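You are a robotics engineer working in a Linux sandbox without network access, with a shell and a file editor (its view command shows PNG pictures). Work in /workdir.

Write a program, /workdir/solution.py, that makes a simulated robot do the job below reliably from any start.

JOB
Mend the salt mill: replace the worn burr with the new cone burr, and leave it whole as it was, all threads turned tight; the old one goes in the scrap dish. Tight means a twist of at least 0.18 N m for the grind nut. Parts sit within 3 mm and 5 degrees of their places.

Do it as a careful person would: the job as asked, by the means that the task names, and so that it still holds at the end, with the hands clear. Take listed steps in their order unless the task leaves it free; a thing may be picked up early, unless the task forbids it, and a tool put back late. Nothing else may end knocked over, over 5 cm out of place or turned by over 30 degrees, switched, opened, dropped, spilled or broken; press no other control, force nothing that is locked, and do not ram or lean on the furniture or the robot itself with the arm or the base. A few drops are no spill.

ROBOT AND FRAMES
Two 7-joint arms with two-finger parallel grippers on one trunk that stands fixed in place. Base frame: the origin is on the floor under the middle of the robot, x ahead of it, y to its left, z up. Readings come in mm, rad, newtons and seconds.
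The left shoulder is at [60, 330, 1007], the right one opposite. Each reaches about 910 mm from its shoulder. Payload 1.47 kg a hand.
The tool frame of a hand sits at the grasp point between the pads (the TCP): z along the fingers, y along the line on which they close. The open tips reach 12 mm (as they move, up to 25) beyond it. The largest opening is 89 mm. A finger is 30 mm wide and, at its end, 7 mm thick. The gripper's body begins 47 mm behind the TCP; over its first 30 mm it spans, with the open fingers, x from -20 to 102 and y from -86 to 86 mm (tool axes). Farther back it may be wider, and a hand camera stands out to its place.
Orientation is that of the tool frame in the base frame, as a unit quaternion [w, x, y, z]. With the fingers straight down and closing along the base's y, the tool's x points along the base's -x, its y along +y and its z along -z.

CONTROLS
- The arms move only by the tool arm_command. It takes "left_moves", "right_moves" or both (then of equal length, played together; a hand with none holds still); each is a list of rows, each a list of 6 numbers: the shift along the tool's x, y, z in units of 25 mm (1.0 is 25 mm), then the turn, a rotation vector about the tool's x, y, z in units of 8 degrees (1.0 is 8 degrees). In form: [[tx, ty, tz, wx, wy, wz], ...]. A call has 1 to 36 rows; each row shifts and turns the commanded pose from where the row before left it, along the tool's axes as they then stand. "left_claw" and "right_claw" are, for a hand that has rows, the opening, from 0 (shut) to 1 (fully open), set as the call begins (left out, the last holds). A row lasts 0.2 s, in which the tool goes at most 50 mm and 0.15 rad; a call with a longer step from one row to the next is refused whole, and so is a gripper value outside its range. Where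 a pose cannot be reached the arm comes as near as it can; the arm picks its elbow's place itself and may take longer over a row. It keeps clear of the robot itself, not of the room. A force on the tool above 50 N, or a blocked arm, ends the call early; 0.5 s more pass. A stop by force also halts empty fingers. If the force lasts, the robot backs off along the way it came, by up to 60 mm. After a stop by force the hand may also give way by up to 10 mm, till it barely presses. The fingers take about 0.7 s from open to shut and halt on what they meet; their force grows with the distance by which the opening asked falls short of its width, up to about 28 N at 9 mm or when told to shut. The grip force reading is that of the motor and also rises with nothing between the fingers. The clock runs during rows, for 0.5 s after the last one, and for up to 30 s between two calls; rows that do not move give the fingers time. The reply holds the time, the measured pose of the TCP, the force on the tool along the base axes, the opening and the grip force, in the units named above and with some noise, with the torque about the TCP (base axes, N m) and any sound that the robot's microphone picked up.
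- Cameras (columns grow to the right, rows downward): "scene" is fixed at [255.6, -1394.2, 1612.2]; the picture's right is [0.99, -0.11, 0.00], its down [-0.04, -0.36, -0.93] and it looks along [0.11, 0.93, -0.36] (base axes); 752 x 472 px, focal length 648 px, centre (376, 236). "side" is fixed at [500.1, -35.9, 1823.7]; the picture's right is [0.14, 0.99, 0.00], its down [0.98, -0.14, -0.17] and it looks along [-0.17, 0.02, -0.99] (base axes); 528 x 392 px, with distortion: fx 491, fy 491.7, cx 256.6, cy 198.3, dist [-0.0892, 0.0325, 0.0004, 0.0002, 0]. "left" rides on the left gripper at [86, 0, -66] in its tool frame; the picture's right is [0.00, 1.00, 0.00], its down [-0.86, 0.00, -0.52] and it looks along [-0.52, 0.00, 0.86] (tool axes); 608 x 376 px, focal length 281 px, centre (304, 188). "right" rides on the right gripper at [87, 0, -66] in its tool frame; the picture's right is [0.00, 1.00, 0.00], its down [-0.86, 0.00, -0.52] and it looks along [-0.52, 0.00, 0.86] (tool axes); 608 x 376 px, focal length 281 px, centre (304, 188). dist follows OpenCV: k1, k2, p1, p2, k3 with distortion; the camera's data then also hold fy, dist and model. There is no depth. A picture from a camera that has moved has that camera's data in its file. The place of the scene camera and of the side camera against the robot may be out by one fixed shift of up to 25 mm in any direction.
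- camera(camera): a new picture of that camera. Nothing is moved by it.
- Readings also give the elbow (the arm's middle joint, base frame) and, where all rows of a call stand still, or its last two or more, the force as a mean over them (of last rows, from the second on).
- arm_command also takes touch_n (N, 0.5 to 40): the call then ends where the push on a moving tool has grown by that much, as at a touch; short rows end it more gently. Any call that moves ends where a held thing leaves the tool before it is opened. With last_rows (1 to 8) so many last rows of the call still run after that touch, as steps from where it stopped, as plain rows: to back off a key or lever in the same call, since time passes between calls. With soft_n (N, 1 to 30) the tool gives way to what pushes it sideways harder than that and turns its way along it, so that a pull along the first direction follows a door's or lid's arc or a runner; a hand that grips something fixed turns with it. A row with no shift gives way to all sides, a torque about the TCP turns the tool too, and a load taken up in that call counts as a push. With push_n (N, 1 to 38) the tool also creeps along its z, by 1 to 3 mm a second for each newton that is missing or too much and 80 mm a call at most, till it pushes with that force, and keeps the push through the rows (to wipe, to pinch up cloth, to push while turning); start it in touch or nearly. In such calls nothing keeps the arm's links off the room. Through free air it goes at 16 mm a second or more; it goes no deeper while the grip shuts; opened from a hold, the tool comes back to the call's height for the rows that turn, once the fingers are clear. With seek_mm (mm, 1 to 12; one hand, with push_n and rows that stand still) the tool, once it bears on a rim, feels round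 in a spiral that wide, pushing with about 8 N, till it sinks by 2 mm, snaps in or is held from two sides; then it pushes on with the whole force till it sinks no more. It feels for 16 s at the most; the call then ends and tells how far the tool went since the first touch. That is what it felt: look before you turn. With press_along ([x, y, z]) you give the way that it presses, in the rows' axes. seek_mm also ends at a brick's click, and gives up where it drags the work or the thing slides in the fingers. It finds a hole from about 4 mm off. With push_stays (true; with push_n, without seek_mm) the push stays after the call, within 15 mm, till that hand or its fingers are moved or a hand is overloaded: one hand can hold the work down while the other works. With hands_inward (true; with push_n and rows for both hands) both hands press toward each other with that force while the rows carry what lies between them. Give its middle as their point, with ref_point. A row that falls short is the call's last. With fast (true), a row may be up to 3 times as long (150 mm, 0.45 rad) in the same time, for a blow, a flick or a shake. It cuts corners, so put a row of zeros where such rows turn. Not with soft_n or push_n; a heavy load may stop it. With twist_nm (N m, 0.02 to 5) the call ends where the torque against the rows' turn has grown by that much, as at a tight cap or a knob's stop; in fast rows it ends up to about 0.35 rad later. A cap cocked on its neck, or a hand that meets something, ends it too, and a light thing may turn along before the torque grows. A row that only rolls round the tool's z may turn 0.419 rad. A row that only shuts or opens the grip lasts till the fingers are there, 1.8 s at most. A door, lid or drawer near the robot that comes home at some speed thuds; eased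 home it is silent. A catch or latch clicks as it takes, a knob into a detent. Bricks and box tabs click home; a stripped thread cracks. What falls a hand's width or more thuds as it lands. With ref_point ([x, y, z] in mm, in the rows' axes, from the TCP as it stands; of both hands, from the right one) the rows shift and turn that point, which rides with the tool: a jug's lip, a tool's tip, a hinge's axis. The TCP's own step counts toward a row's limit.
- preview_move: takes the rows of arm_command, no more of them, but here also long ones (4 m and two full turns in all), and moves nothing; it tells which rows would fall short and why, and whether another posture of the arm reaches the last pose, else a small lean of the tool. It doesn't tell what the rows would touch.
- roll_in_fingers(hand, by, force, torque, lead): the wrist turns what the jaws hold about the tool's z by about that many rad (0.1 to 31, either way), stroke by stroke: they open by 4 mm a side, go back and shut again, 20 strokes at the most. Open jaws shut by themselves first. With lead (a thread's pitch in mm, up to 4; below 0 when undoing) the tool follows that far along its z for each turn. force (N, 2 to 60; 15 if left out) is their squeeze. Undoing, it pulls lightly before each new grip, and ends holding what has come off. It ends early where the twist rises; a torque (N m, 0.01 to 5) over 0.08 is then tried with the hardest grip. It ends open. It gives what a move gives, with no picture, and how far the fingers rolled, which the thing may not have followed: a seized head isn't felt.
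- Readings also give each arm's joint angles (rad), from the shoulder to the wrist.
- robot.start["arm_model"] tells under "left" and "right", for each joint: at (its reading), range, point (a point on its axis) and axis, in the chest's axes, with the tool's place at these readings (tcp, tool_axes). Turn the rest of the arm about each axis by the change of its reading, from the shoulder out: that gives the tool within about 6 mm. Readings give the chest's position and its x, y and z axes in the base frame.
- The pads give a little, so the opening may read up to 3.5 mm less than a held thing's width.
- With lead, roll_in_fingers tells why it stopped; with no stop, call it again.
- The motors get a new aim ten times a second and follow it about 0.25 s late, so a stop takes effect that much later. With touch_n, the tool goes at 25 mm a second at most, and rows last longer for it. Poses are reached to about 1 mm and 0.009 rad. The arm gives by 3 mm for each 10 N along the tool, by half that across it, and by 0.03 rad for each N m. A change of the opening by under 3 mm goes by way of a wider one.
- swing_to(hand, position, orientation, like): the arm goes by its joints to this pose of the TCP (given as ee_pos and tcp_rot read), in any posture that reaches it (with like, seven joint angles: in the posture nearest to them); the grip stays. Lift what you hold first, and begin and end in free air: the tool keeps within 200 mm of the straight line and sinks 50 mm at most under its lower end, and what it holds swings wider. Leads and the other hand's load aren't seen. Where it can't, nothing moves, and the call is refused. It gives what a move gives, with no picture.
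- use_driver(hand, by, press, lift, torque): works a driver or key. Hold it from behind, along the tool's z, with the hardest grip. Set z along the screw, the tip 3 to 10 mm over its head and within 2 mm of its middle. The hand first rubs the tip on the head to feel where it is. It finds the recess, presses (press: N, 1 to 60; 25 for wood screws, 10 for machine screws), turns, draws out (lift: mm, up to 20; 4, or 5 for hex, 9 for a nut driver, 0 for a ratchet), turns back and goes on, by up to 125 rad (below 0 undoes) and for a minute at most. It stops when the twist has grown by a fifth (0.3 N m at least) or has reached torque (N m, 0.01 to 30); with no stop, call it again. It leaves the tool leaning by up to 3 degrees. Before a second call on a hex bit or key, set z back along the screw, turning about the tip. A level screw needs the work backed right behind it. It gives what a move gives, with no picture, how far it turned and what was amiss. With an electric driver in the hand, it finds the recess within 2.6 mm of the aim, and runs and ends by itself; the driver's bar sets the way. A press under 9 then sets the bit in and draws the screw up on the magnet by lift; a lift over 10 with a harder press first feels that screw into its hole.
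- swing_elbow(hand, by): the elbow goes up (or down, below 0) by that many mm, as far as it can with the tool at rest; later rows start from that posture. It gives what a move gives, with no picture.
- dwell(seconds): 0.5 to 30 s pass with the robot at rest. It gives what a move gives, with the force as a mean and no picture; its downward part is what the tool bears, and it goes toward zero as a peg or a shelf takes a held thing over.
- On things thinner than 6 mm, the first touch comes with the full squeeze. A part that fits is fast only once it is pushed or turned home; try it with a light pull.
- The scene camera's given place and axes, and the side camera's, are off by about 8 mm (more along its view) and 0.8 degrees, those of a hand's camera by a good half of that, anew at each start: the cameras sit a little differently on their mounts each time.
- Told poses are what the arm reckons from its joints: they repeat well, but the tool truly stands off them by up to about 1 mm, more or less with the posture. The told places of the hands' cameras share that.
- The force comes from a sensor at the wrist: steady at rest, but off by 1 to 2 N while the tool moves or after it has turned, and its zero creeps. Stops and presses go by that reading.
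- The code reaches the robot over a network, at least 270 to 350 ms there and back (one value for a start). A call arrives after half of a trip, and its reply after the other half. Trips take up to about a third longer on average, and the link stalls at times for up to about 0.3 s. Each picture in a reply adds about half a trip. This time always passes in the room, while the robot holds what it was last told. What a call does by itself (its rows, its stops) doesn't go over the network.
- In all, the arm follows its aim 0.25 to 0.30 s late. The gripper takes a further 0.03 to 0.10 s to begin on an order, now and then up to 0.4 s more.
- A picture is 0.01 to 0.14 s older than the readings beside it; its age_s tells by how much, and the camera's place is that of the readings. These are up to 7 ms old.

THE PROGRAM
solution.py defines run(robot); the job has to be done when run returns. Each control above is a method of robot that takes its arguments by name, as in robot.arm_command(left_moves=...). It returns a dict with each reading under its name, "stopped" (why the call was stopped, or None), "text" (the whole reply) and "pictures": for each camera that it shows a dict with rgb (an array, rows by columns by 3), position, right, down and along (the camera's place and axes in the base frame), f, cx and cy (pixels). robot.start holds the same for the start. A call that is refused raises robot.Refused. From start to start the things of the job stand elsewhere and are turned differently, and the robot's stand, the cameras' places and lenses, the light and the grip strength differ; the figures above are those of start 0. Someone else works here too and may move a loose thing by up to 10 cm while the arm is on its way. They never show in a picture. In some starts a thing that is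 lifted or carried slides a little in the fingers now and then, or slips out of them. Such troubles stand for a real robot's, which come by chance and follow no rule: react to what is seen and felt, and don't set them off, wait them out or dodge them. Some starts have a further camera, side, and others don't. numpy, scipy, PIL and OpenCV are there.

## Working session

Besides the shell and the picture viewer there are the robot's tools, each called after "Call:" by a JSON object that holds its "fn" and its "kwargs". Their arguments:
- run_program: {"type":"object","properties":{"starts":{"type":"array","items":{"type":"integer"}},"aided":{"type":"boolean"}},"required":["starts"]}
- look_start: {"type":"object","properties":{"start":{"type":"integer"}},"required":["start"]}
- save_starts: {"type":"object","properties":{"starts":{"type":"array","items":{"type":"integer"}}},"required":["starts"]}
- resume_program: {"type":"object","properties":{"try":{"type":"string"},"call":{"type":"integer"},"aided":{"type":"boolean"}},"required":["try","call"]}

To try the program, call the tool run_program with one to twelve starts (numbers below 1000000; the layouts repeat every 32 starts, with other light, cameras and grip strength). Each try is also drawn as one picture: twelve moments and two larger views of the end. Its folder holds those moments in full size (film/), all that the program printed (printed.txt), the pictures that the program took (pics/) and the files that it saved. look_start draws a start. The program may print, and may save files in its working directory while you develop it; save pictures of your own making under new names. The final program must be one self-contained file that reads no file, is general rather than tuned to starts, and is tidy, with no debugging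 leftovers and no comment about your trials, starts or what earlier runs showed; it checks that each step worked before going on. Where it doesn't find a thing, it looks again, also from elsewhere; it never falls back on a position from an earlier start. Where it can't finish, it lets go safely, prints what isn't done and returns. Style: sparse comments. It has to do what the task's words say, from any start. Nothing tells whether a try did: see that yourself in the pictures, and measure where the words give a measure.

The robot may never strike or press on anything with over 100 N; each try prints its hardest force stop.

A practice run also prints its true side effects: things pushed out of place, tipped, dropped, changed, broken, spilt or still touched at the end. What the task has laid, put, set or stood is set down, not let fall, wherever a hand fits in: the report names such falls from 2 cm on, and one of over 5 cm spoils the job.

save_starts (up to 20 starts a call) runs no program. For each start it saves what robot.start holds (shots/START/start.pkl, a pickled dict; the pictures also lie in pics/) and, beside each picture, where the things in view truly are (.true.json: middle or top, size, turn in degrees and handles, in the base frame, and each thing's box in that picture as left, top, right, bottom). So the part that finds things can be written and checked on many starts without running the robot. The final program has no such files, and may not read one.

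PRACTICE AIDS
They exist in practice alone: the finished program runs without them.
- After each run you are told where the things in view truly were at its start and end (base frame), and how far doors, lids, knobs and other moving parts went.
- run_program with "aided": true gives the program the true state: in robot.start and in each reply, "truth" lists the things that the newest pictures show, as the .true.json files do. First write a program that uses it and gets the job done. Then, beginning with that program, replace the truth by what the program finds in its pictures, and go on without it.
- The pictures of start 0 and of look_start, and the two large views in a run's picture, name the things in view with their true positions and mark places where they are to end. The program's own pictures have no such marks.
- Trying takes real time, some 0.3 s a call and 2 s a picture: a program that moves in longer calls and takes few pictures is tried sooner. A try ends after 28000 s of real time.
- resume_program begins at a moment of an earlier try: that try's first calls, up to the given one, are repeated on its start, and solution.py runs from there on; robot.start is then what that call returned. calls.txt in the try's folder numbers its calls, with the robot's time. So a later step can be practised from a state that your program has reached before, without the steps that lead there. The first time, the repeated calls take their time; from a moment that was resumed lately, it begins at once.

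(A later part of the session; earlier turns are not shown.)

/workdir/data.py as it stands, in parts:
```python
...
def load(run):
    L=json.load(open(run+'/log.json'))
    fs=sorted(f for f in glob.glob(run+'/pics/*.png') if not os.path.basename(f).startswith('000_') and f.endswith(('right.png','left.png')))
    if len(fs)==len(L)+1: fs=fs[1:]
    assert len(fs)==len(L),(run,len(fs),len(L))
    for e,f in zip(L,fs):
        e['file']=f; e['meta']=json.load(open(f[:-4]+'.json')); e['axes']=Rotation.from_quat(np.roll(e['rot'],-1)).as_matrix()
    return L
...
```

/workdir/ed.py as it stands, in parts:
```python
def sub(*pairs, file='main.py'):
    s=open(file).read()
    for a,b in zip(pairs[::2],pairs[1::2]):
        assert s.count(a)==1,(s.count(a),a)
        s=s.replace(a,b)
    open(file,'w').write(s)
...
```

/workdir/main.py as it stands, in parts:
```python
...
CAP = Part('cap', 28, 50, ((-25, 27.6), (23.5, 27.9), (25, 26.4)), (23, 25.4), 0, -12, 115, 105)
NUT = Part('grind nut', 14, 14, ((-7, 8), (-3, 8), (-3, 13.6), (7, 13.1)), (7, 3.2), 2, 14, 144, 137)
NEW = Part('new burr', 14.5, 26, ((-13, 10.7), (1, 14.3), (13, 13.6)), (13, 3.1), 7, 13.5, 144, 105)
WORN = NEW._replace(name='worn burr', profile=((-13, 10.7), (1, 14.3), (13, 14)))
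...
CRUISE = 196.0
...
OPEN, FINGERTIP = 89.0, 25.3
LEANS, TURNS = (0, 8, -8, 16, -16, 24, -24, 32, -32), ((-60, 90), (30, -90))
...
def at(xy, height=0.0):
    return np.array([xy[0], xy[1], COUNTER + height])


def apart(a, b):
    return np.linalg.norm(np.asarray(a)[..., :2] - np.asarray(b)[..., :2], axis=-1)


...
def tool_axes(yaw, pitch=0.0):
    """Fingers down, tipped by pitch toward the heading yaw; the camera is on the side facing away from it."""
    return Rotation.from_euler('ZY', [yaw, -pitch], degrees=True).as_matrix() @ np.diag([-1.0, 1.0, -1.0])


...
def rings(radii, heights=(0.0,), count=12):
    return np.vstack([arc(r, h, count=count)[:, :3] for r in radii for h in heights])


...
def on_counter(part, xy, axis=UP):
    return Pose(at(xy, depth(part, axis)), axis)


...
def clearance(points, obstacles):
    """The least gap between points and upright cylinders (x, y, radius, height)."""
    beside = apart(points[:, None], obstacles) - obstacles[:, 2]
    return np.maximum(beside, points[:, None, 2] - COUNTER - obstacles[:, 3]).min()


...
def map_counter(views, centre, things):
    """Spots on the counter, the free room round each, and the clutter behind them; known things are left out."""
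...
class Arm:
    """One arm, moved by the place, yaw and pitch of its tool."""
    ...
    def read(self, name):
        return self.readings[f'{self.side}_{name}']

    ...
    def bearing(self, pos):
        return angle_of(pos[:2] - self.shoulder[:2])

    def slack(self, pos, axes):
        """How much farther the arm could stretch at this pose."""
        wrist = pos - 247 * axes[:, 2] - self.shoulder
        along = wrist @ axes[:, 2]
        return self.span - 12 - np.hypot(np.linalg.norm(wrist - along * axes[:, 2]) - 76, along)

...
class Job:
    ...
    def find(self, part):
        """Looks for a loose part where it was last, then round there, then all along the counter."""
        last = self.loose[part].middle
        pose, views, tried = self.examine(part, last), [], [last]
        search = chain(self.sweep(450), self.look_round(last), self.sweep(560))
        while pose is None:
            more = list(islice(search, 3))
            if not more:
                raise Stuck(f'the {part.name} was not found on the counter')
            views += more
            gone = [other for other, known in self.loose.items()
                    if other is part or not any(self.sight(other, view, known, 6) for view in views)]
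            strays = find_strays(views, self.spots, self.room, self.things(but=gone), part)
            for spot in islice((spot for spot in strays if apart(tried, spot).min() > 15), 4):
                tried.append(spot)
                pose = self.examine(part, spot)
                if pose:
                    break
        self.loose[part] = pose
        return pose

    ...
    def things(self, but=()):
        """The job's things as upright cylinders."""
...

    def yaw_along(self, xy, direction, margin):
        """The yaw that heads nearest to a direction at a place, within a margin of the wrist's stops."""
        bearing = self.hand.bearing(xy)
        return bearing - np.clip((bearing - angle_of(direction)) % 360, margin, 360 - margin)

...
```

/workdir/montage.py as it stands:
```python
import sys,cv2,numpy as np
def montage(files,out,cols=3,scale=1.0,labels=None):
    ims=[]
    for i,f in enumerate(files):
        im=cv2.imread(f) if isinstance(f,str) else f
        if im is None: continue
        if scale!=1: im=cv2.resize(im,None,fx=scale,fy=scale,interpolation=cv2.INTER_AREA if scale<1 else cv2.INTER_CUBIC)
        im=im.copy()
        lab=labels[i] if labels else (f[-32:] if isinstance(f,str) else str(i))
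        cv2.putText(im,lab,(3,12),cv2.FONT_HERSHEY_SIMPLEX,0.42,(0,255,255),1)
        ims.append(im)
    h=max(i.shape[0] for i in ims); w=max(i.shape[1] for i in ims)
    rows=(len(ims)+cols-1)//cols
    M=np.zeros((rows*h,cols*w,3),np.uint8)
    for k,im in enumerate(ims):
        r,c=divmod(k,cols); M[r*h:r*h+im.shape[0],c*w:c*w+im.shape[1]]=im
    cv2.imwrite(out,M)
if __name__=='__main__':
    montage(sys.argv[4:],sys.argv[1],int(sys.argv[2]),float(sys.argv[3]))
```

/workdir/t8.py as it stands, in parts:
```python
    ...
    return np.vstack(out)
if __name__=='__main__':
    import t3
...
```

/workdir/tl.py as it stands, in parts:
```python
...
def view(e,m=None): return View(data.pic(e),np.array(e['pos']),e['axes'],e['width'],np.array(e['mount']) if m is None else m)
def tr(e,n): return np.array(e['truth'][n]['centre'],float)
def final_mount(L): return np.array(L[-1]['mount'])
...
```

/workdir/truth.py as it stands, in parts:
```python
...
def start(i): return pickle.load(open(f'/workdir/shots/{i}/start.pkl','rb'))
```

Call:
{"fn": "run_program", "kwargs": {"starts": [68,69,70,71,72,73,74,75,76,77,78,79], "aided": false}}

```text
start 68: the program ran to its end; ended at 684 s after 352 calls; force stops 0; side effects: none; picture: runs/042_start68/film.png
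truly, at the start (base frame, mm): salt mill middle [655.0, -146.0, 962.0], turned -60.0 degrees; cone burr middle [682.0, 64.0, 903.0], turned 164.0 degrees; mill cap middle [655.0, -146.0, 1020.0], turned -60.0 degrees; scrap top [597.0, 163.0, 894.0], turned -106.0 degrees
truly, at the end (base frame, mm): salt mill middle [655.0, -146.0, 962.0], turned -62.0 degrees; cone burr middle [656.0, -146.0, 1008.0], turned 162.0 degrees; mill cap middle [655.0, -146.0, 1020.0], turned -59.0 degrees; worn burr middle [600.0, 162.0, 907.0], turned -60.0 degrees; scrap top [597.0, 163.0, 894.0], turned -106.0 degrees; scrap dish middle [597.0, 163.0, 900.0], turned -106.0 degrees
truly, parts that move: kitchen scale tare button slides from 0 (shut) to 2 (open) mm: -0 at the start, -0 to -0 on the way, -0 at the end; kettle switch turns from 0 (shut) to 14 (open) degrees: 0 at the start, 0 to 0 on the way, 0 at the end; kettle lid turns from 0 (shut) to 82 (open) degrees: -0 at the start, -0 to -0 on the way, -0 at the end; cutlery drawer slides from 0 (shut) to 420 (open) mm: 0 at the start, 0 to 0 on the way, 0 at the end; cloth drawer slides from 0 (shut) to 420 (open) mm: 0 at the start, 0 to 0 on the way, 0 at the end; store cupboard door turns from 0 (shut) to 100 (open) degrees: 0 at the start, 0 to 0 on the way, 0 at the end
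The mill is mended.

start 69: the program ran to its end; ended at 628 s after 335 calls; force stops 0; side effects: none; picture: runs/042_start69/film.png
truly, at the start (base frame, mm): salt mill middle [645.0, -245.0, 962.0], turned -29.0 degrees; cone burr middle [635.0, -148.0, 903.0], turned 179.0 degrees; mill cap middle [645.0, -245.0, 1020.0], turned -29.0 degrees; scrap top [616.0, 30.0, 894.0], turned -91.0 degrees; scrap dish middle [616.0, 30.0, 900.0], turned -91.0 degrees
truly, at the end (base frame, mm): salt mill middle [645.0, -246.0, 962.0], turned -29.0 degrees; cone burr middle [645.0, -246.0, 1008.0], turned 101.0 degrees; mill cap middle [645.0, -246.0, 1020.0], turned -29.0 degrees; worn burr middle [615.0, 31.0, 907.0], turned -21.0 degrees; scrap top [616.0, 30.0, 894.0], turned -91.0 degrees
truly, parts that move: kitchen scale tare button slides from 0 (shut) to 2 (open) mm: -0 at the start, -0 to -0 on the way, -0 at the end; kettle switch turns from 0 (shut) to 14 (open) degrees: 0 at the start, 0 to 0 on the way, 0 at the end; kettle lid turns from 0 (shut) to 82 (open) degrees: -0 at the start, -0 to -0 on the way, -0 at the end; cutlery drawer slides from 0 (shut) to 420 (open) mm: 0 at the start, 0 to 0 on the way, 0 at the end; cloth drawer slides from 0 (shut) to 420 (open) mm: 0 at the start, 0 to 0 on the way, 0 at the end; store cupboard door turns from 0 (shut) to 100 (open) degrees: 0 at the start, 0 to 0 on the way, 0 at the end
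The mill is mended.

start 70: the program ran to its end; ended at 861 s after 437 calls; force stops 0; side effects: sm nut on the floor; kettle was pushed out of place; picture: runs/042_start70/film.png
truly, at the start (base frame, mm): salt mill middle [491.0, -188.0, 962.0], turned -45.0 degrees; cone burr middle [499.0, 15.0, 903.0], turned 9.0 degrees; mill cap middle [491.0, -188.0, 1020.0], turned -45.0 degrees; scrap top [483.0, 121.0, 894.0], turned -102.0 degrees; scrap dish middle [483.0, 121.0, 900.0], turned -102.0 degrees
truly, at the end (base frame, mm): salt mill middle [492.0, -186.0, 962.0], turned -43.0 degrees; cone burr middle [493.0, -186.0, 1008.0], turned 64.0 degrees; mill cap middle [489.0, -341.0, 915.0], turned -47.0 degrees; worn burr middle [481.0, 122.0, 907.0], turned -48.0 degrees; scrap top [483.0, 121.0, 894.0], turned -102.0 degrees; kitchen scale tare button middle [654.0, -245.0, 909.0], slid to -0.0 (shut 0.0, open 2.0); cereal bowl middle [690.0, -380.0, 921.0], turned -90.0 degrees; scrap dish middle [483.0, 121.0, 900.0], turned -102.0 degrees
truly, parts that move: kettle switch turns from 0 (shut) to 14 (open) degrees: 0 at the start, 0 to 0 on the way, 0 at the end; kettle lid turns from 0 (shut) to 82 (open) degrees: -0 at the start, -0 to -0 on the way, -0 at the end; kitchen scale tare button slides from 0 (shut) to 2 (open) mm: -0 at the start, -0 to -0 on the way, -0 at the end; cutlery drawer slides from 0 (shut) to 420 (open) mm: 0 at the start, 0 to 0 on the way, 0 at the end; cloth drawer slides from 0 (shut) to 420 (open) mm: 0 at the start, 0 to 0 on the way, 0 at the end; store cupboard door turns from 0 (shut) to 100 (open) degrees: 0 at the start, 0 to 0 on the way, 0 at the end
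Stopped: the grind nut was not found on the counter. Not done: set the grind nut on; tighten the grind nut; put the cap back.

start 71: the program ran to its end; ended at 646 s after 334 calls; force stops 0; side effects: none; picture: runs/042_start71/film.png
truly, at the start (base frame, mm): salt mill middle [583.0, -148.0, 962.0], turned -131.0 degrees; cone burr middle [590.0, -53.0, 903.0], turned 34.0 degrees; mill cap middle [583.0, -148.0, 1020.0], turned -131.0 degrees; scrap top [596.0, 119.0, 894.0], turned -123.0 degrees; scrap dish middle [596.0, 119.0, 900.0], turned -123.0 degrees
truly, at the end (base frame, mm): salt mill middle [583.0, -151.0, 962.0], turned -131.0 degrees; cone burr middle [582.0, -151.0, 1008.0], turned -52.0 degrees; mill cap middle [583.0, -151.0, 1020.0], turned -131.0 degrees; worn burr middle [597.0, 120.0, 907.0], turned -134.0 degrees; scrap top [596.0, 119.0, 894.0], turned -123.0 degrees
truly, parts that move: kettle switch turns from 0 (shut) to 14 (open) degrees: 0 at the start, 0 to 0 on the way, 0 at the end; kitchen scale tare button slides from 0 (shut) to 2 (open) mm: -0 at the start, -0 to -0 on the way, -0 at the end; kettle lid turns from 0 (shut) to 82 (open) degrees: -0 at the start, -0 to -0 on the way, -0 at the end; cutlery drawer slides from 0 (shut) to 420 (open) mm: 0 at the start, 0 to 0 on the way, 0 at the end; cloth drawer slides from 0 (shut) to 420 (open) mm: 0 at the start, 0 to 0 on the way, 0 at the end; store cupboard door turns from 0 (shut) to 100 (open) degrees: 0 at the start, 0 to 0 on the way, 0 at the end
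The mill is mended.

start 72: the program ran to its end; ended at 812 s after 424 calls; force stops 0; side effects: none; picture: runs/042_start72/film.png
truly, at the start (base frame, mm): salt mill middle [555.0, -135.0, 962.0], turned -43.0 degrees; cone burr middle [639.0, -191.0, 903.0], turned 140.0 degrees; mill cap middle [555.0, -135.0, 1020.0], turned -43.0 degrees; scrap top [591.0, 43.0, 894.0], turned 110.0 degrees; scrap dish middle [591.0, 43.0, 900.0], turned 110.0 degrees
truly, at the end (base frame, mm): salt mill middle [555.0, -134.0, 962.0], turned -43.0 degrees; cone burr middle [555.0, -135.0, 1008.0], turned -36.0 degrees; mill cap middle [555.0, -134.0, 1020.0], turned -43.0 degrees; worn burr middle [590.0, 43.0, 907.0], turned -39.0 degrees; scrap top [591.0, 43.0, 894.0], turned 110.0 degrees; kitchen scale tare button middle [754.0, -295.0, 909.0], slid to -0.0 (shut 0.0, open 2.0)
truly, parts that move: kettle switch turns from 0 (shut) to 14 (open) degrees: 0 at the start, 0 to 0 on the way, 0 at the end; kitchen scale tare button slides from 0 (shut) to 2 (open) mm: -0 at the start, -0 to -0 on the way, -0 at the end; kettle lid turns from 0 (shut) to 82 (open) degrees: -0 at the start, -0 to -0 on the way, -0 at the end; cutlery drawer slides from 0 (shut) to 420 (open) mm: 0 at the start, 0 to 0 on the way, 0 at the end; cloth drawer slides from 0 (shut) to 420 (open) mm: 0 at the start, 0 to 0 on the way, 0 at the end; store cupboard door turns from 0 (shut) to 100 (open) degrees: 0 at the start, 0 to 0 on the way, 0 at the end
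The mill is mended.

start 73: the program ran to its end; ended at 615 s after 329 calls; force stops 0; side effects: none; picture: runs/042_start73/film.png
truly, at the start (base frame, mm): salt mill middle [472.0, -67.0, 962.0], turned -108.0 degrees; cone burr middle [552.0, -99.0, 903.0], turned -114.0 degrees; mill cap middle [472.0, -67.0, 1020.0], turned -108.0 degrees; scrap top [475.0, 100.0, 894.0], turned -95.0 degrees; scrap dish middle [475.0, 100.0, 900.0], turned -95.0 degrees
truly, at the end (base frame, mm): salt mill middle [473.0, -64.0, 962.0], turned -109.0 degrees; cone burr middle [474.0, -64.0, 1008.0], turned -98.0 degrees; mill cap middle [473.0, -64.0, 1020.0], turned -107.0 degrees; worn burr middle [475.0, 102.0, 907.0], turned -109.0 degrees; scrap top [475.0, 100.0, 894.0], turned -95.0 degrees; scrap dish middle [475.0, 100.0, 900.0], turned -95.0 degrees; kitchen scale tare button middle [704.0, -245.0, 909.0], slid to -0.0 (shut 0.0, open 2.0); cereal bowl middle [740.0, -380.0, 921.0], turned -90.0 degrees
truly, parts that move: kettle switch turns from 0 (shut) to 14 (open) degrees: 0 at the start, 0 to 0 on the way, 0 at the end; kettle lid turns from 0 (shut) to 82 (open) degrees: -0 at the start, -0 to -0 on the way, -0 at the end; kitchen scale tare button slides from 0 (shut) to 2 (open) mm: -0 at the start, -0 to -0 on the way, -0 at the end; cutlery drawer slides from 0 (shut) to 420 (open) mm: 0 at the start, 0 to 0 on the way, 0 at the end; cloth drawer slides from 0 (shut) to 420 (open) mm: 0 at the start, 0 to 0 on the way, 0 at the end; store cupboard door turns from 0 (shut) to 100 (open) degrees: 0 at the start, 0 to 0 on the way, 0 at the end
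The mill is mended.

start 74: the program ran to its end; ended at 626 s after 324 calls; force stops 0; side effects: none; picture: runs/042_start74/film.png
truly, at the start (base frame, mm): salt mill middle [567.0, -67.0, 962.0], turned -86.0 degrees; cone burr middle [448.0, 44.0, 903.0], turned 112.0 degrees; mill cap middle [567.0, -67.0, 1020.0], turned -86.0 degrees; scrap top [553.0, 110.0, 894.0], turned -126.0 degrees; scrap dish middle [553.0, 110.0, 900.0], turned -126.0 degrees
truly, at the end (base frame, mm): salt mill middle [568.0, -66.0, 962.0], turned -87.0 degrees; cone burr middle [568.0, -65.0, 1008.0], turned 109.0 degrees; mill cap middle [568.0, -66.0, 1020.0], turned -86.0 degrees; worn burr middle [552.0, 109.0, 907.0], turned -86.0 degrees; scrap top [553.0, 110.0, 894.0], turned -126.0 degrees; kitchen scale tare button middle [704.0, -245.0, 909.0], slid to -0.0 (shut 0.0, open 2.0); cereal bowl middle [740.0, -380.0, 921.0], turned -90.0 degrees; scrap dish middle [553.0, 110.0, 900.0], turned -126.0 degrees
truly, parts that move: kettle switch turns from 0 (shut) to 14 (open) degrees: 0 at the start, 0 to 0 on the way, 0 at the end; kettle lid turns from 0 (shut) to 82 (open) degrees: -0 at the start, -0 to -0 on the way, -0 at the end; kitchen scale tare button slides from 0 (shut) to 2 (open) mm: -0 at the start, -0 to -0 on the way, -0 at the end; cutlery drawer slides from 0 (shut) to 420 (open) mm: 0 at the start, 0 to 0 on the way, 0 at the end; cloth drawer slides from 0 (shut) to 420 (open) mm: 0 at the start, 0 to 0 on the way, 0 at the end; store cupboard door turns from 0 (shut) to 100 (open) degrees: 0 at the start, 0 to 0 on the way, 0 at the end
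The mill is mended.

start 75: the program ran to its end; ended at 635 s after 334 calls; force stops 0; side effects: none; picture: runs/042_start75/film.png
truly, at the start (base frame, mm): salt mill middle [582.0, -149.0, 962.0], turned -70.0 degrees; cone burr middle [692.0, -158.0, 903.0], turned -179.0 degrees; mill cap middle [582.0, -149.0, 1020.0], turned -70.0 degrees; scrap top [608.0, -30.0, 894.0], turned -65.0 degrees; scrap dish middle [608.0, -30.0, 900.0], turned -65.0 degrees
truly, at the end (base frame, mm): salt mill middle [581.0, -147.0, 962.0], turned -70.0 degrees; cone burr middle [581.0, -147.0, 1008.0], turned 39.0 degrees; mill cap middle [581.0, -147.0, 1020.0], turned -69.0 degrees; worn burr middle [607.0, -30.0, 907.0], turned -73.0 degrees; scrap top [608.0, -30.0, 894.0], turned -65.0 degrees
truly, parts that move: kitchen scale tare button slides from 0 (shut) to 2 (open) mm: -0 at the start, -0 to -0 on the way, -0 at the end; kettle switch turns from 0 (shut) to 14 (open) degrees: 0 at the start, 0 to 0 on the way, 0 at the end; kettle lid turns from 0 (shut) to 82 (open) degrees: -0 at the start, -0 to -0 on the way, -0 at the end; cutlery drawer slides from 0 (shut) to 420 (open) mm: 0 at the start, 0 to 0 on the way, 0 at the end; cloth drawer slides from 0 (shut) to 420 (open) mm: 0 at the start, 0 to 0 on the way, 0 at the end; store cupboard door turns from 0 (shut) to 100 (open) degrees: 0 at the start, 0 to 0 on the way, 0 at the end
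The mill is mended.

start 76: the program ran to its end; ended at 659 s after 333 calls; force stops 0; side effects: none; picture: runs/042_start76/film.png
truly, at the start (base frame, mm): salt mill middle [542.0, -132.0, 962.0], turned -28.0 degrees; cone burr middle [536.0, -210.0, 903.0], turned 27.0 degrees; mill cap middle [542.0, -132.0, 1020.0], turned -28.0 degrees; scrap top [594.0, -7.0, 894.0], turned -119.0 degrees; scrap dish middle [594.0, -7.0, 900.0], turned -119.0 degrees
truly, at the end (base frame, mm): salt mill middle [541.0, -131.0, 962.0], turned -27.0 degrees; cone burr middle [542.0, -131.0, 1008.0], turned 120.0 degrees; mill cap middle [541.0, -131.0, 1020.0], turned -28.0 degrees; worn burr middle [593.0, -7.0, 907.0], turned -28.0 degrees; scrap top [594.0, -7.0, 894.0], turned -119.0 degrees; kitchen scale tare button middle [754.0, -345.0, 909.0], slid to -0.0 (shut 0.0, open 2.0)
truly, parts that move: kettle switch turns from 0 (shut) to 14 (open) degrees: 0 at the start, 0 to 0 on the way, 0 at the end; kitchen scale tare button slides from 0 (shut) to 2 (open) mm: -0 at the start, -0 to -0 on the way, -0 at the end; kettle lid turns from 0 (shut) to 82 (open) degrees: -0 at the start, -0 to -0 on the way, -0 at the end; store cupboard door turns from 0 (shut) to 100 (open) degrees: 0 at the start, 0 to 0 on the way, 0 at the end; cutlery drawer slides from 0 (shut) to 420 (open) mm: 0 at the start, 0 to 0 on the way, 0 at the end; cloth drawer slides from 0 (shut) to 420 (open) mm: 0 at the start, 0 to 0 on the way, 0 at the end
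The mill is mended.

start 77: the program ran to its end; ended at 641 s after 330 calls; force stops 0; side effects: none; picture: runs/042_start77/film.png
truly, at the start (base frame, mm): salt mill middle [599.0, -155.0, 962.0], turned -107.0 degrees; cone burr middle [564.0, -52.0, 903.0], turned 138.0 degrees; mill cap middle [599.0, -155.0, 1020.0], turned -107.0 degrees; scrap top [631.0, 46.0, 894.0], turned -82.0 degrees
truly, at the end (base frame, mm): salt mill middle [600.0, -155.0, 962.0], turned -109.0 degrees; cone burr middle [600.0, -155.0, 1008.0], turned 50.0 degrees; mill cap middle [600.0, -155.0, 1020.0], turned -107.0 degrees; worn burr middle [631.0, 45.0, 907.0], turned -110.0 degrees; scrap top [631.0, 46.0, 894.0], turned -82.0 degrees
truly, parts that move: kettle switch turns from 0 (shut) to 14 (open) degrees: 0 at the start, 0 to 0 on the way, 0 at the end; kitchen scale tare button slides from 0 (shut) to 2 (open) mm: -0 at the start, -0 to -0 on the way, -0 at the end; kettle lid turns from 0 (shut) to 82 (open) degrees: -0 at the start, -0 to -0 on the way, -0 at the end; cutlery drawer slides from 0 (shut) to 420 (open) mm: 0 at the start, 0 to 0 on the way, 0 at the end; cloth drawer slides from 0 (shut) to 420 (open) mm: 0 at the start, 0 to 0 on the way, 0 at the end; store cupboard door turns from 0 (shut) to 100 (open) degrees: 0 at the start, 0 to 0 on the way, 0 at the end
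The mill is mended.

start 78: the program ran to its end; ended at 687 s after 362 calls; force stops 0; side effects: none; picture: runs/042_start78/film.png
truly, at the start (base frame, mm): salt mill middle [607.0, -246.0, 962.0], turned -121.0 degrees; cone burr middle [720.0, -55.0, 903.0], turned -43.0 degrees; mill cap middle [607.0, -246.0, 1020.0], turned -121.0 degrees; scrap top [608.0, -33.0, 894.0], turned 24.0 degrees; scrap dish middle [608.0, -33.0, 900.0], turned 24.0 degrees
truly, at the end (base frame, mm): salt mill middle [608.0, -247.0, 962.0], turned -122.0 degrees; cone burr middle [608.0, -248.0, 1008.0], turned 163.0 degrees; mill cap middle [608.0, -247.0, 1020.0], turned -120.0 degrees; worn burr middle [607.0, -34.0, 907.0], turned -125.0 degrees; scrap top [608.0, -33.0, 894.0], turned 24.0 degrees
truly, parts that move: kitchen scale tare button slides from 0 (shut) to 2 (open) mm: -0 at the start, -0 to -0 on the way, -0 at the end; kettle switch turns from 0 (shut) to 14 (open) degrees: 0 at the start, 0 to 0 on the way, 0 at the end; kettle lid turns from 0 (shut) to 82 (open) degrees: -0 at the start, -0 to -0 on the way, -0 at the end; cutlery drawer slides from 0 (shut) to 420 (open) mm: 0 at the start, 0 to 0 on the way, 0 at the end; cloth drawer slides from 0 (shut) to 420 (open) mm: 0 at the start, 0 to 0 on the way, 0 at the end; store cupboard door turns from 0 (shut) to 100 (open) degrees: 0 at the start, 0 to 0 on the way, 0 at the end
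The mill is mended.

start 79: the program ran to its end; ended at 648 s after 335 calls; force stops 0; side effects: none; picture: runs/042_start79/film.png
truly, at the start (base frame, mm): salt mill middle [517.0, -112.0, 962.0], turned -58.0 degrees; cone burr middle [571.0, -31.0, 903.0], turned -68.0 degrees; mill cap middle [517.0, -112.0, 1020.0], turned -58.0 degrees; scrap top [512.0, 167.0, 894.0], turned -65.0 degrees; scrap dish middle [512.0, 167.0, 900.0], turned -65.0 degrees; teaspoon middle [670.0, 100.0, 897.0], turned -90.0 degrees
truly, at the end (base frame, mm): salt mill middle [517.0, -112.0, 962.0], turned -61.0 degrees; cone burr middle [517.0, -112.0, 1008.0], turned -110.0 degrees; mill cap middle [517.0, -112.0, 1020.0], turned -58.0 degrees; worn burr middle [511.0, 167.0, 907.0], turned -63.0 degrees; scrap top [512.0, 167.0, 894.0], turned -65.0 degrees; scrap dish middle [512.0, 167.0, 900.0], turned -65.0 degrees; cereal bowl middle [740.0, -330.0, 921.0], turned -90.0 degrees; kitchen scale tare button middle [704.0, -195.0, 909.0], slid to -0.0 (shut 0.0, open 2.0)
truly, parts that move: kettle switch turns from 0 (shut) to 14 (open) degrees: 0 at the start, 0 to 0 on the way, 0 at the end; kitchen scale tare button slides from 0 (shut) to 2 (open) mm: -0 at the start, -0 to -0 on the way, -0 at the end; cutlery drawer slides from 0 (shut) to 420 (open) mm: 0 at the start, 0 to 0 on the way, 0 at the end; cloth drawer slides from 0 (shut) to 420 (open) mm: 0 at the start, 0 to 0 on the way, 0 at the end; store cupboard door turns from 0 (shut) to 100 (open) degrees: 0 at the start, 0 to 0 on the way, 0 at the end
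The mill is mended.
```

View /workdir/runs/042_start70/film.png

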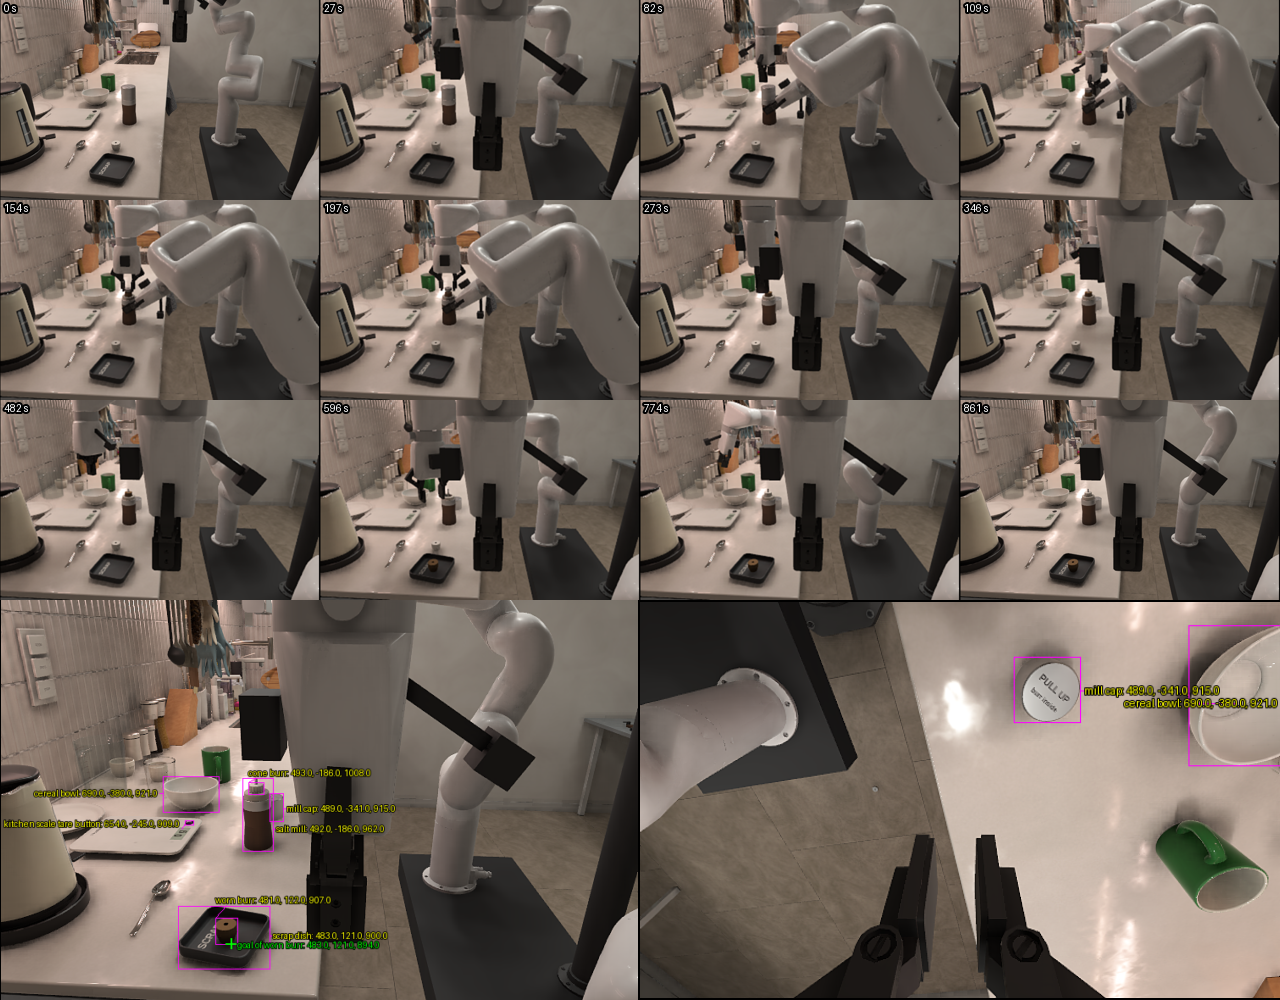

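```bash
cd /workdir && grep -n dwell runs/042_start70/calls.txt; python - <<'E'
import json,glob,os
import numpy as np
d='/workdir/runs/042_start70/'
calls=[l.split() for l in open(d+'calls.txt') if l[0].isdigit()]
cams=[c for c in calls if c[-1]=='camera']
fs=sorted(glob.glob(d+'pics/*_right.json'))[1:]
print(len(cams),len(fs))
print(open(fs[-1]).read()[:600])
for c,f in list(zip(cams,fs))[-90:]:
    j=json.load(open(f))
    p=np.array(j['position']);F=np.array([j['right'],j['down'],j['along']])
    y=F[0]; z=-0.52*F[1]+0.857*F[2]; x=np.cross(y,z)
    tcp=p-87*x+66*z
    print(c[0],c[1],os.path.basename(f)[:3],np.round(tcp-[0,0,890]).astype(int),round(np.degrees(np.arctan2(-y[0],y[1]))),round(np.degrees(np.arccos(min(1,-z[2]/np.linalg.norm(z))))),end=' | ')
E
```

```text
115:115 245.8 s dwell
129 129
{"position": [479.0, -268.3, 1205.6], "right": [0.37, 0.929, 0.0036], "down": [0.7945, -0.3184, 0.5171], "along": [0.4816, -0.1884, -0.856], "f": 280.8, "cx": 304.0, "cy": 188.0, "age_s": 0.05}
171 352.4 205 [420  86 195] 127 0 | 175 359.1 209 [442  86  77] 115 0 | 179 365.9 214 [442  86  77] -155 0 | 182 373.8 217 [ 809 -281  196] -145 26 | 184 377.9 219 [ 809 -279  197] 130 26 | 187 383.1 222 [ 788 -281  196] 147 21 | 189 387.2 225 [ 789 -282  196] -127 21 | 191 393.3 227 [441 170 194] -143 1 | 193 397.4 229 [441 171 196] 127 1 | 197 403.6 233 [439 163  77] 125 0 | 201 410.4 238 [438 162  78] -145 0 | 204 418.2 241 [ 420 -314  211] 102 0 | 206 425.6 243 [ 380 -295  210] -58 0 | 209 431.4 247 [562  99 249] 1 13 | 213 440.5 251 [874 -55 194] -144 50 | 217 446.0 255 [876 -58 193] -172 50 | 222 453.4 260 [876 -57 193] -176 50 | 226 459.4 265 [877 -56 191] 169 50 | 230 464.7 269 [879 -65 191] -174 50 | 234 470.4 273 [882 -72 190] -163 50 | 238 484.3 278 [ 560 -101  250] 0 0 |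 240 487.2 280 [ 561 -301  249] -21 0 | 242 492.7 282 [ 800 -501  195] -146 28 | 244 496.9 284 [ 800 -500  195] 130 28 | 247 501.8 287 [ 823 -485  195] 120 32 | 249 506.0 289 [ 822 -486  195] -159 32 | 254 516.5 295 [ 491 -185  196] 127 0 | 256 519.5 297 [ 490 -186  195] -143 0 | 261 529.6 302 [ 490 -184  195] 172 0 | 266 536.3 308 [ 490 -184  195] 172 0 | 269 540.7 311 [ 491 -186  195] -143 0 | 271 543.8 313 [ 490 -185  195] 127 0 | 283 567.8 326 [482 123 221] 172 3 | 286 572.2 329 [480 123  82] 167 0 | 291 580.0 334 [481 123  88] 167 0 | 294 585.7 337 [ 492 -184  196] 127 0 | 296 588.9 339 [ 491 -184  196] -143 0 | 299 592.9 342 [499  15 195] -143 0 | 301 595.9 345 [499  17 195] 127 0 | 304 600.6 348 [498  16  58] 119 0 | 309 606.9 353 [498  17  39] 119 0 | 311 609.0 355 [498  17  39] 118 0 | 314 614.9 358 [ 492 -186  204] 172 0 | 324 632.2 369 [ 492 -185  196] -143 0 | 326 636.4 371 [ 490 -186  196] 127 0 | 328 638.7 373 [ 491 -185  196] 127 0 | 330 641.7 375 [ 491 -185  196] -143 0 | 333 647.8 378 [ 825 -493  195] -148 33 | 335 652.1 380 [ 825 -492  196] 132 32 | 338 656.5 383 [ 829 -486  195] 130 33 | 340 660.6 385 [ 830 -487  195] -150 33 | 343 669.3 389 [450 100 250] 0 0 | 345 672.2 391 [ 451 -100  248] 0 0 | 347 675.1 393 [ 451 -300  249] -20 0 | 349 678.9 395 [ 526 -157  195] -92 0 | 351 681.8 397 [ 525 -156  195] 178 0 | 353 686.5 399 [ 505 -306  196] -143 0 | 355 689.5 401 [ 505 -305  195] 127 0 | 357 696.0 404 [ 479 -145  195] -131 0 | 359 699.0 406 [ 480 -146  195] -41 0 | 361 703.4 408 [ 406 -185  195] -42 0 | 363 706.3 410 [ 405 -185  195] -132 0 | 366 714.4 413 [ 825 -492  212] 171 34 | 368 716.6 415 [ 825 -571  211] 170 39 | 370 720.0 417 [ 756 -423  210] -129 17 | 372 722.8 419 [ 810 -275  195] -145 26 | 374 726.9 421 [ 809 -274  195] 130 25 | 377 732.6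 424 [ 797 -280  195] 147 23 | 379 736.8 427 [ 798 -282  195] -127 23 | 381 741.1 429 [ 534 -225  195] -178 0 | 383 744.0 431 [ 535 -225  195] 92 0 | 385 749.8 433 [ 756 -504  194] 128 18 | 387 754.1 435 [ 755 -506  196] -144 19 | 390 759.2 438 [ 762 -482  195] -126 19 | 392 763.4 440 [ 762 -481  195] 146 19 | 394 766.3 442 [ 769 -469  195] 129 20 | 396 770.4 444 [ 770 -470  195] -145 20 | 399 776.1 448 [ 767 -451  195] -105 19 | 401 780.2 450 [ 767 -450  195] 165 18 | 404 785.4 453 [ 756 -511  211] 104 21 | 406 793.0 455 [ 717 -492  210] -57 12 | 409 800.4 458 [560 100 249] 1 13 | 413 808.6 462 [ 919 -313  199] -149 50 | 417 813.9 466 [ 920 -318  196] -173 50 | 419 823.1 469 [418  89 197] 127 0 | 421 826.0 471 [419  89 195] -143 0 | 425 833.0 475 [426 104  78] -145 0 | 429 839.8 479 [426 105  78] 125 0 | 432 851.1 482 [ 560 -100  249] 0 0 | 434 854.0 484 [ 560 -300  249] -22 0 | 
```

```bash
cd /workdir; cat tl.py; python - <<'E'
import json
l=json.load(open('/workdir/runs/040_start38/log.json'))
print([(e['call'],e['tag']) for e in l[:12]])
E
grep -n "kettle\|mug" shots/38/pics/*scene*.true.json | head; python - <<'E'
import json,glob
for s in (6,38,26,1,0):
    names={}
    for f in glob.glob(f'/workdir/shots/{s}/pics/*.true.json'):
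        t=json.load(open(f)); t=t.get('things',t) if isinstance(t,dict) else t
        for o in t: names[o['name']]=(o.get('centre') or o.get('top'),o.get('size'))
    print(s,names)
E
```

```text
from main import *; import data, pickle, time, cv2
from montage import montage
np.set_printoptions(precision=2,suppress=True,linewidth=200)
def view(e,m=None): return View(data.pic(e),np.array(e['pos']),e['axes'],e['width'],np.array(e['mount']) if m is None else m)
def tr(e,n): return np.array(e['truth'][n]['centre'],float)
def final_mount(L): return np.array(L[-1]['mount'])
NAMES={CAP:'mill cap',NUT:'grind nut',WORN:'worn burr',NEW:'cone burr'}
def draw(e,v,part,pose,size=None,out=240):
    im=cv2.imread(e['file']); p=v.project(pose.middle)
    size=size or int(3.6*part.radius*v.focal/np.linalg.norm(v.eye-pose.middle))+6; z=out/size
    c=cv2.resize(cv2.getRectSubPix(im,(size,size),tuple(map(float,p))),(out,out),interpolation=cv2.INTER_CUBIC)
    for q in v.project(pose.middle+outline(part,pose.axis,v.eye-pose.middle)[:,:3]):
        q=(q-p+size/2)*z-0.5; cv2.circle(c,(int(round(q[0])),int(round(q[1]))),1,(0,255,0),-1)
    return c
[(3, '<module>/survey/sweep'), (5, '<module>/survey/sweep'), (7, '<module>/survey/sweep'), (9, '<module>/survey/calibrate'), (12, '<module>/survey/calibrate'), (15, '<module>/survey/calibrate'), (18, '<module>/survey/calibrate'), (22, '<module>/survey/calibrate'), (25, '<module>/survey/calibrate'), (29, 'hold_mill/centre_on_mill/look_from_two_sides'), (31, 'hold_mill/centre_on_mill/look_from_two_sides'), (36, 'remove_cap/hold_mill/mill_in_place')]
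6 {'salt mill': ([491.0, -187.0, 962.0], [58.0, 58.0, 144.0]), 'cone burr': ([499.0, 15.0, 903.0], [29.0, 29.0, 26.0]), 'mill cap': ([491.0, -187.0, 1020.0], [56.0, 56.0, 50.0]), 'scrap': ([483.0, 121.0, 894.0], [94.0, 94.0]), 'scrap dish': ([483.0, 121.0, 900.0], [100.0, 100.0, 20.0]), 'teaspoon': ([620.0, 50.0, 897.0], [140.0, 29.0, 14.0]), 'kettle lid': ([811.0, 65.0, 1105.0], None), 'kettle switch': ([713.0, 13.0, 928.0], None), 'kitchen scale tare button': ([654.0, -245.0, 909.0], None)}
38 {'salt mill': ([491.0, -188.0, 962.0], [58.0, 58.0, 144.0]), 'cone burr': ([499.0, 15.0, 903.0], [29.0, 29.0, 26.0]), 'mill cap': ([491.0, -188.0, 1020.0], [56.0, 56.0, 50.0]), 'scrap': ([483.0, 121.0, 894.0], [94.0, 94.0]), 'scrap dish': ([483.0, 121.0, 900.0], [100.0, 100.0, 20.0]), 'teaspoon': ([620.0, 50.0, 897.0], [140.0, 29.0, 14.0])}
26 {'salt mill': ([543.0, -205.0, 962.0], [58.0, 58.0, 144.0]), 'cone burr': ([421.0, -144.0, 903.0], [29.0, 29.0, 26.0]), 'mill cap': ([543.0, -205.0, 1020.0], [56.0, 56.0, 50.0]), 'scrap': ([471.0, 29.0, 894.0], [94.0, 94.0]), 'scrap dish': ([471.0, 29.0, 900.0], [100.0, 100.0, 20.0]), 'kettle lid': ([811.0, -35.0, 1105.0], None), 'teaspoon': ([620.0, -50.0, 897.0], [140.0, 29.0, 14.0]), 'kettle switch': ([713.0, -87.0, 928.0], None), 'kettle': ([810.0, -63.0, 1004.0], [219.0, 156.0, 196.0]), 'kettle base': ([810.0, -32.0, 901.0], [179.0, 179.0, 23.0])}
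1 {'salt mill': ([522.0, -60.0, 962.0], [58.0, 58.0, 144.0]), 'cone burr': ([502.0, 16.0, 903.0], [29.0, 29.0, 26.0]), 'mill cap': ([522.0, -60.0, 1020.0], [56.0, 56.0, 50.0]), 'scrap': ([465.0, 178.0, 894.0], [94.0, 94.0]), 'scrap dish': ([465.0, 178.0, 900.0], [100.0, 100.0, 20.0])}
0 {'salt mill': ([488.0, 19.0, 962.0], [58.0, 58.0, 144.0]), 'cone burr': ([568.0, 72.0, 903.0], [29.0, 29.0, 26.0]), 'mill cap': ([488.0, 19.0, 1020.0], [56.0, 56.0, 50.0]), 'scrap': ([506.0, -131.0, 894.0], [94.0, 94.0]), 'scrap dish': ([506.0, -131.0, 900.0], [100.0, 100.0, 20.0]), 'teaspoon': ([670.0, 100.0, 897.0], [140.0, 29.0, 14.0])}
```

```bash
cd /workdir && cat > t30.py <<'E'
from tl import *
import sys,json,glob
class FA(Arm):
    def __init__(s):
        st=pickle.load(open('shots/6/start.pkl','rb'))
        class R: start=st
        Arm.__init__(s,R,'right',dict(st))
def job_for(run):
    L=data.load(run); m=final_mount(L)
    views=[view(e,m) for e in L if 'survey' in e['tag']]
    e=L[-1]; e0=[x for x in L if 'scrap dish' in x['truth'] and 'cone burr' in x['truth'] and 'salt mill' in x['truth']][0]
    j=Job.__new__(Job); j.hand=FA(); j.stack=[WORN,NUT,CAP]; j.undone=0; j.holding=False
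    j.mill=tr(e0,'salt mill')[:2]; j.dish=tr(e0,'scrap dish')[:2]; j.loose={NEW:on_counter(NEW,tr(e0,'cone burr'))}
    j.spots,j.room,j.clutter=map_counter(views,(620,-100),j.things())
    return j,views,L
if __name__=='__main__':
    ims=[]
    for run in sys.argv[1:]:
        j,views,L=job_for(run)
        im=np.zeros(j.room.shape+(3,),np.uint8); im[...,1]=np.where(j.room>0,60+np.minimum(j.room,100),0)
        for i in range(0,j.room.shape[0]):
            for k in range(0,j.room.shape[1]):
                p=j.spots[i,k]
                if j.hand.slack(at(p,CRUISE),tool_axes(0))<0: im[i,k,0]=70
                if j.hand.slack(at(p,CRUISE),tool_axes(j.hand.bearing(p),24))<0: im[i,k,0]=160
        im=cv2.resize(im,None,fx=2,fy=2,interpolation=cv2.INTER_NEAREST)
        px=lambda x,y:(int((y-j.spots[0,0,1])/2.5),int((x-j.spots[0,0,0])/2.5))
        for x,y,r,h in j.clutter: cv2.circle(im,px(x,y),2,(0,0,255) if h>170 else (0,160,255),-1)
        for x,y,r,h in j.things(): cv2.circle(im,px(x,y),int(r/2.5),(255,255,255),1)
        im=cv2.flip(im,-1); cv2.putText(im,run,(5,275),0,0.5,(255,255,255)); ims.append(im)
    cv2.imwrite('v/maps.png',np.vstack([np.hstack(ims[i:i+3]) for i in range(0,len(ims),3)]))
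E
python t30.py 040_start38 040_start39 040_start40 040_start41 040_start42 040_start43 040_start44 040_start46 040_start36
```

```text
Traceback (most recent call last):
  File "/workdir/t30.py", line 19, in <module>
    j,views,L=job_for(run)
              ~~~~~~~^^^^^
  File "/workdir/t30.py", line 9, in job_for
    L=data.load(run); m=final_mount(L)
  File "/workdir/data.py", line 5, in load
    L=json.load(open(run+'/log.json'))
                ~~~~^^^^^^^^^^^^^^^^^
FileNotFoundError: [Errno 2] No such file or directory: '040_start38/log.json'
```

View /workdir/v/maps.png

```text
The path /workdir/v/maps.png does not exist. Please provide a valid path.
```

```bash
cd /workdir && sed -i "s/L=data.load(run)/L=data.load('runs\/'+run)/" t30.py && python t30.py 040_start38 040_start39 040_start40 040_start41 040_start42 040_start43 040_start44 040_start46 040_start36
```

```text
(no output)
```

View /workdir/v/maps.png

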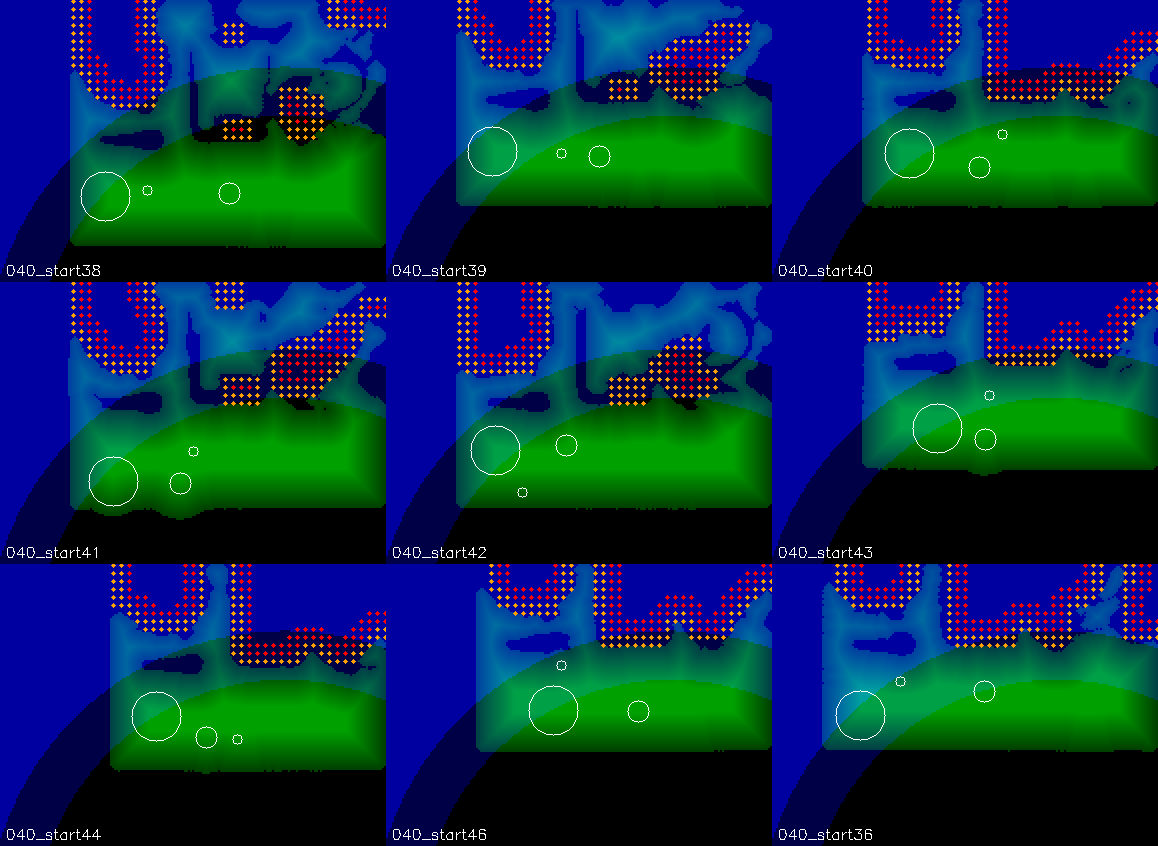

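```bash
cd /workdir && cat > t31.py <<'E'
from t30 import *
a=FA(); print(a.shoulder,a.span)
for h,name in ((28,'pick'),(CRUISE,'cruise')):
    for p in (0,8,16,24,32,40,50):
        R=[r for r in range(400,1000,2) if a.slack(at(a.shoulder[:2]+[r,0],h),tool_axes(0,p))>5]
        print(name,p,max(R),end='; ')
    print()
out=[]
for s in range(32):
    T={}
    for f in glob.glob(f'shots/{s}/pics/*.true.json'):
        t=json.load(open(f)); t=t.get('things',t) if isinstance(t,dict) else t
        for o in t: T[o['name']]=o.get('centre')
    if T.get('cone burr'): out.append((round(apart(T['cone burr'],a.shoulder)),s,T['cone burr'][:2]))
print(sorted(out)[-10:])
E
python t31.py; grep -h "MOVED cone burr" runs/0{24,34,38,40}_*/dev.txt | cut -c1-100 | head -20
```

```text
[  60.2 -330.1 1006.9] 648.8620239183808
pick 0 686; pick 8 724; pick 16 758; pick 24 792; pick 32 822; pick 40 846; pick 50 868; 
cruise 0 616; cruise 8 658; cruise 16 698; cruise 24 738; cruise 32 776; cruise 40 808; cruise 50 842; 
[(635, 3, [600.0, 5.0]), (635, 29, [688.0, -237.0]), (648, 0, [568.0, 72.0]), (655, 11, [692.0, -158.0]), (656, 30, [629.0, -4.0]), (675, 28, [645.0, 7.0]), (679, 22, [714.0, -146.0]), (715, 14, [720.0, -55.0]), (736, 4, [682.0, 64.0]), (750, 19, [693.0, 72.0])]
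[576] MOVED cone burr [608.0, -83.0, 1008.0] [620.0, -26.0, 1007.0] tilt 28
[579] MOVED cone burr [620.0, -26.0, 1007.0] [637.0, 61.0, 917.0] tilt 91
[364] MOVED cone burr [661.0, -370.0, 903.0] [685.0, -414.0, 903.0] tilt 0
[316] MOVED cone burr [421.0, -144.0, 903.0] [402.0, -175.0, 903.0] tilt 1
[318] MOVED cone burr [402.0, -175.0, 903.0] [378.0, -213.0, 903.0] tilt 0
[323] MOVED cone burr [688.0, -237.0, 903.0] [629.0, -217.0, 903.0] tilt 0
[325] MOVED cone burr [629.0, -217.0, 903.0] [595.0, -206.0, 903.0] tilt 0
```

```bash
cd /workdir && cat ed.py && python - <<'E'
from ed import *
sub('''            for spot in islice((spot for spot in strays if apart(tried, spot).min() > 15), 4):
''','''            fresh = (spot for spot in strays if apart(tried, spot).min() > 15 and self.approachable(part, spot))
            for spot in islice(fresh, 4):
''')
sub('''    def yaw_along(self, xy, direction, margin):''','''    def approachable(self, part, xy):
        """Whether a part at a place would be within reach, with room for the fingers to turn round over it."""
        sweep = at(xy, CRUISE - FINGERTIP) + rings([0, part.radius + 45])
        return (self.hand.slack(at(xy, part.height), tool_axes(self.hand.bearing(xy), max(LEANS))) > 5
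                and clearance(sweep, np.vstack([self.things(), self.clutter])) > 0)

    def yaw_along(self, xy, direction, margin):''')
E
cat > t32.py <<'E'
from t30 import *
ims=[]
for run in sys.argv[1:]:
    j,views,L=job_for(run)
    im=np.zeros(j.room.shape+(3,),np.uint8); im[...,1]=np.where(j.room>5,90,0)
    for i in range(0,j.room.shape[0],2):
        for k in range(0,j.room.shape[1],2):
            if j.room[i,k]>5 and j.approachable(NUT,j.spots[i,k]): im[i:i+2,k:k+2,1]=220
    im=cv2.resize(im,None,fx=2,fy=2,interpolation=cv2.INTER_NEAREST)
    px=lambda x,y:(int((y-j.spots[0,0,1])/2.5),int((x-j.spots[0,0,0])/2.5))
    for x,y,r,h in j.clutter: cv2.circle(im,px(x,y),2,(0,0,255) if h>170 else (0,160,255),-1)
    for x,y,r,h in j.things(): cv2.circle(im,px(x,y),int(r/2.5),(255,255,255),1)
    im=cv2.flip(im,-1); cv2.putText(im,run,(5,275),0,0.5,(255,255,255)); ims.append(im)
cv2.imwrite('v/maps.png',np.vstack([np.hstack(ims[i:i+3]) for i in range(0,len(ims),3)]))
E
python t32.py 040_start38 040_start39 040_start41 040_start42 040_start46 040_start36; awk 'length>120' main.py
```

```text
def sub(*pairs, file='main.py'):
    s=open(file).read()
    for a,b in zip(pairs[::2],pairs[1::2]):
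        assert s.count(a)==1,(s.count(a),a)
        s=s.replace(a,b)
    open(file,'w').write(s)
def between(a,b,new,file='main.py'):
    s=open(file).read(); assert s.count(a)==1,(s.count(a),a); i=s.index(a); j=s.index(b,i+1)
    open(file,'w').write(s[:i]+new+s[j:])
```

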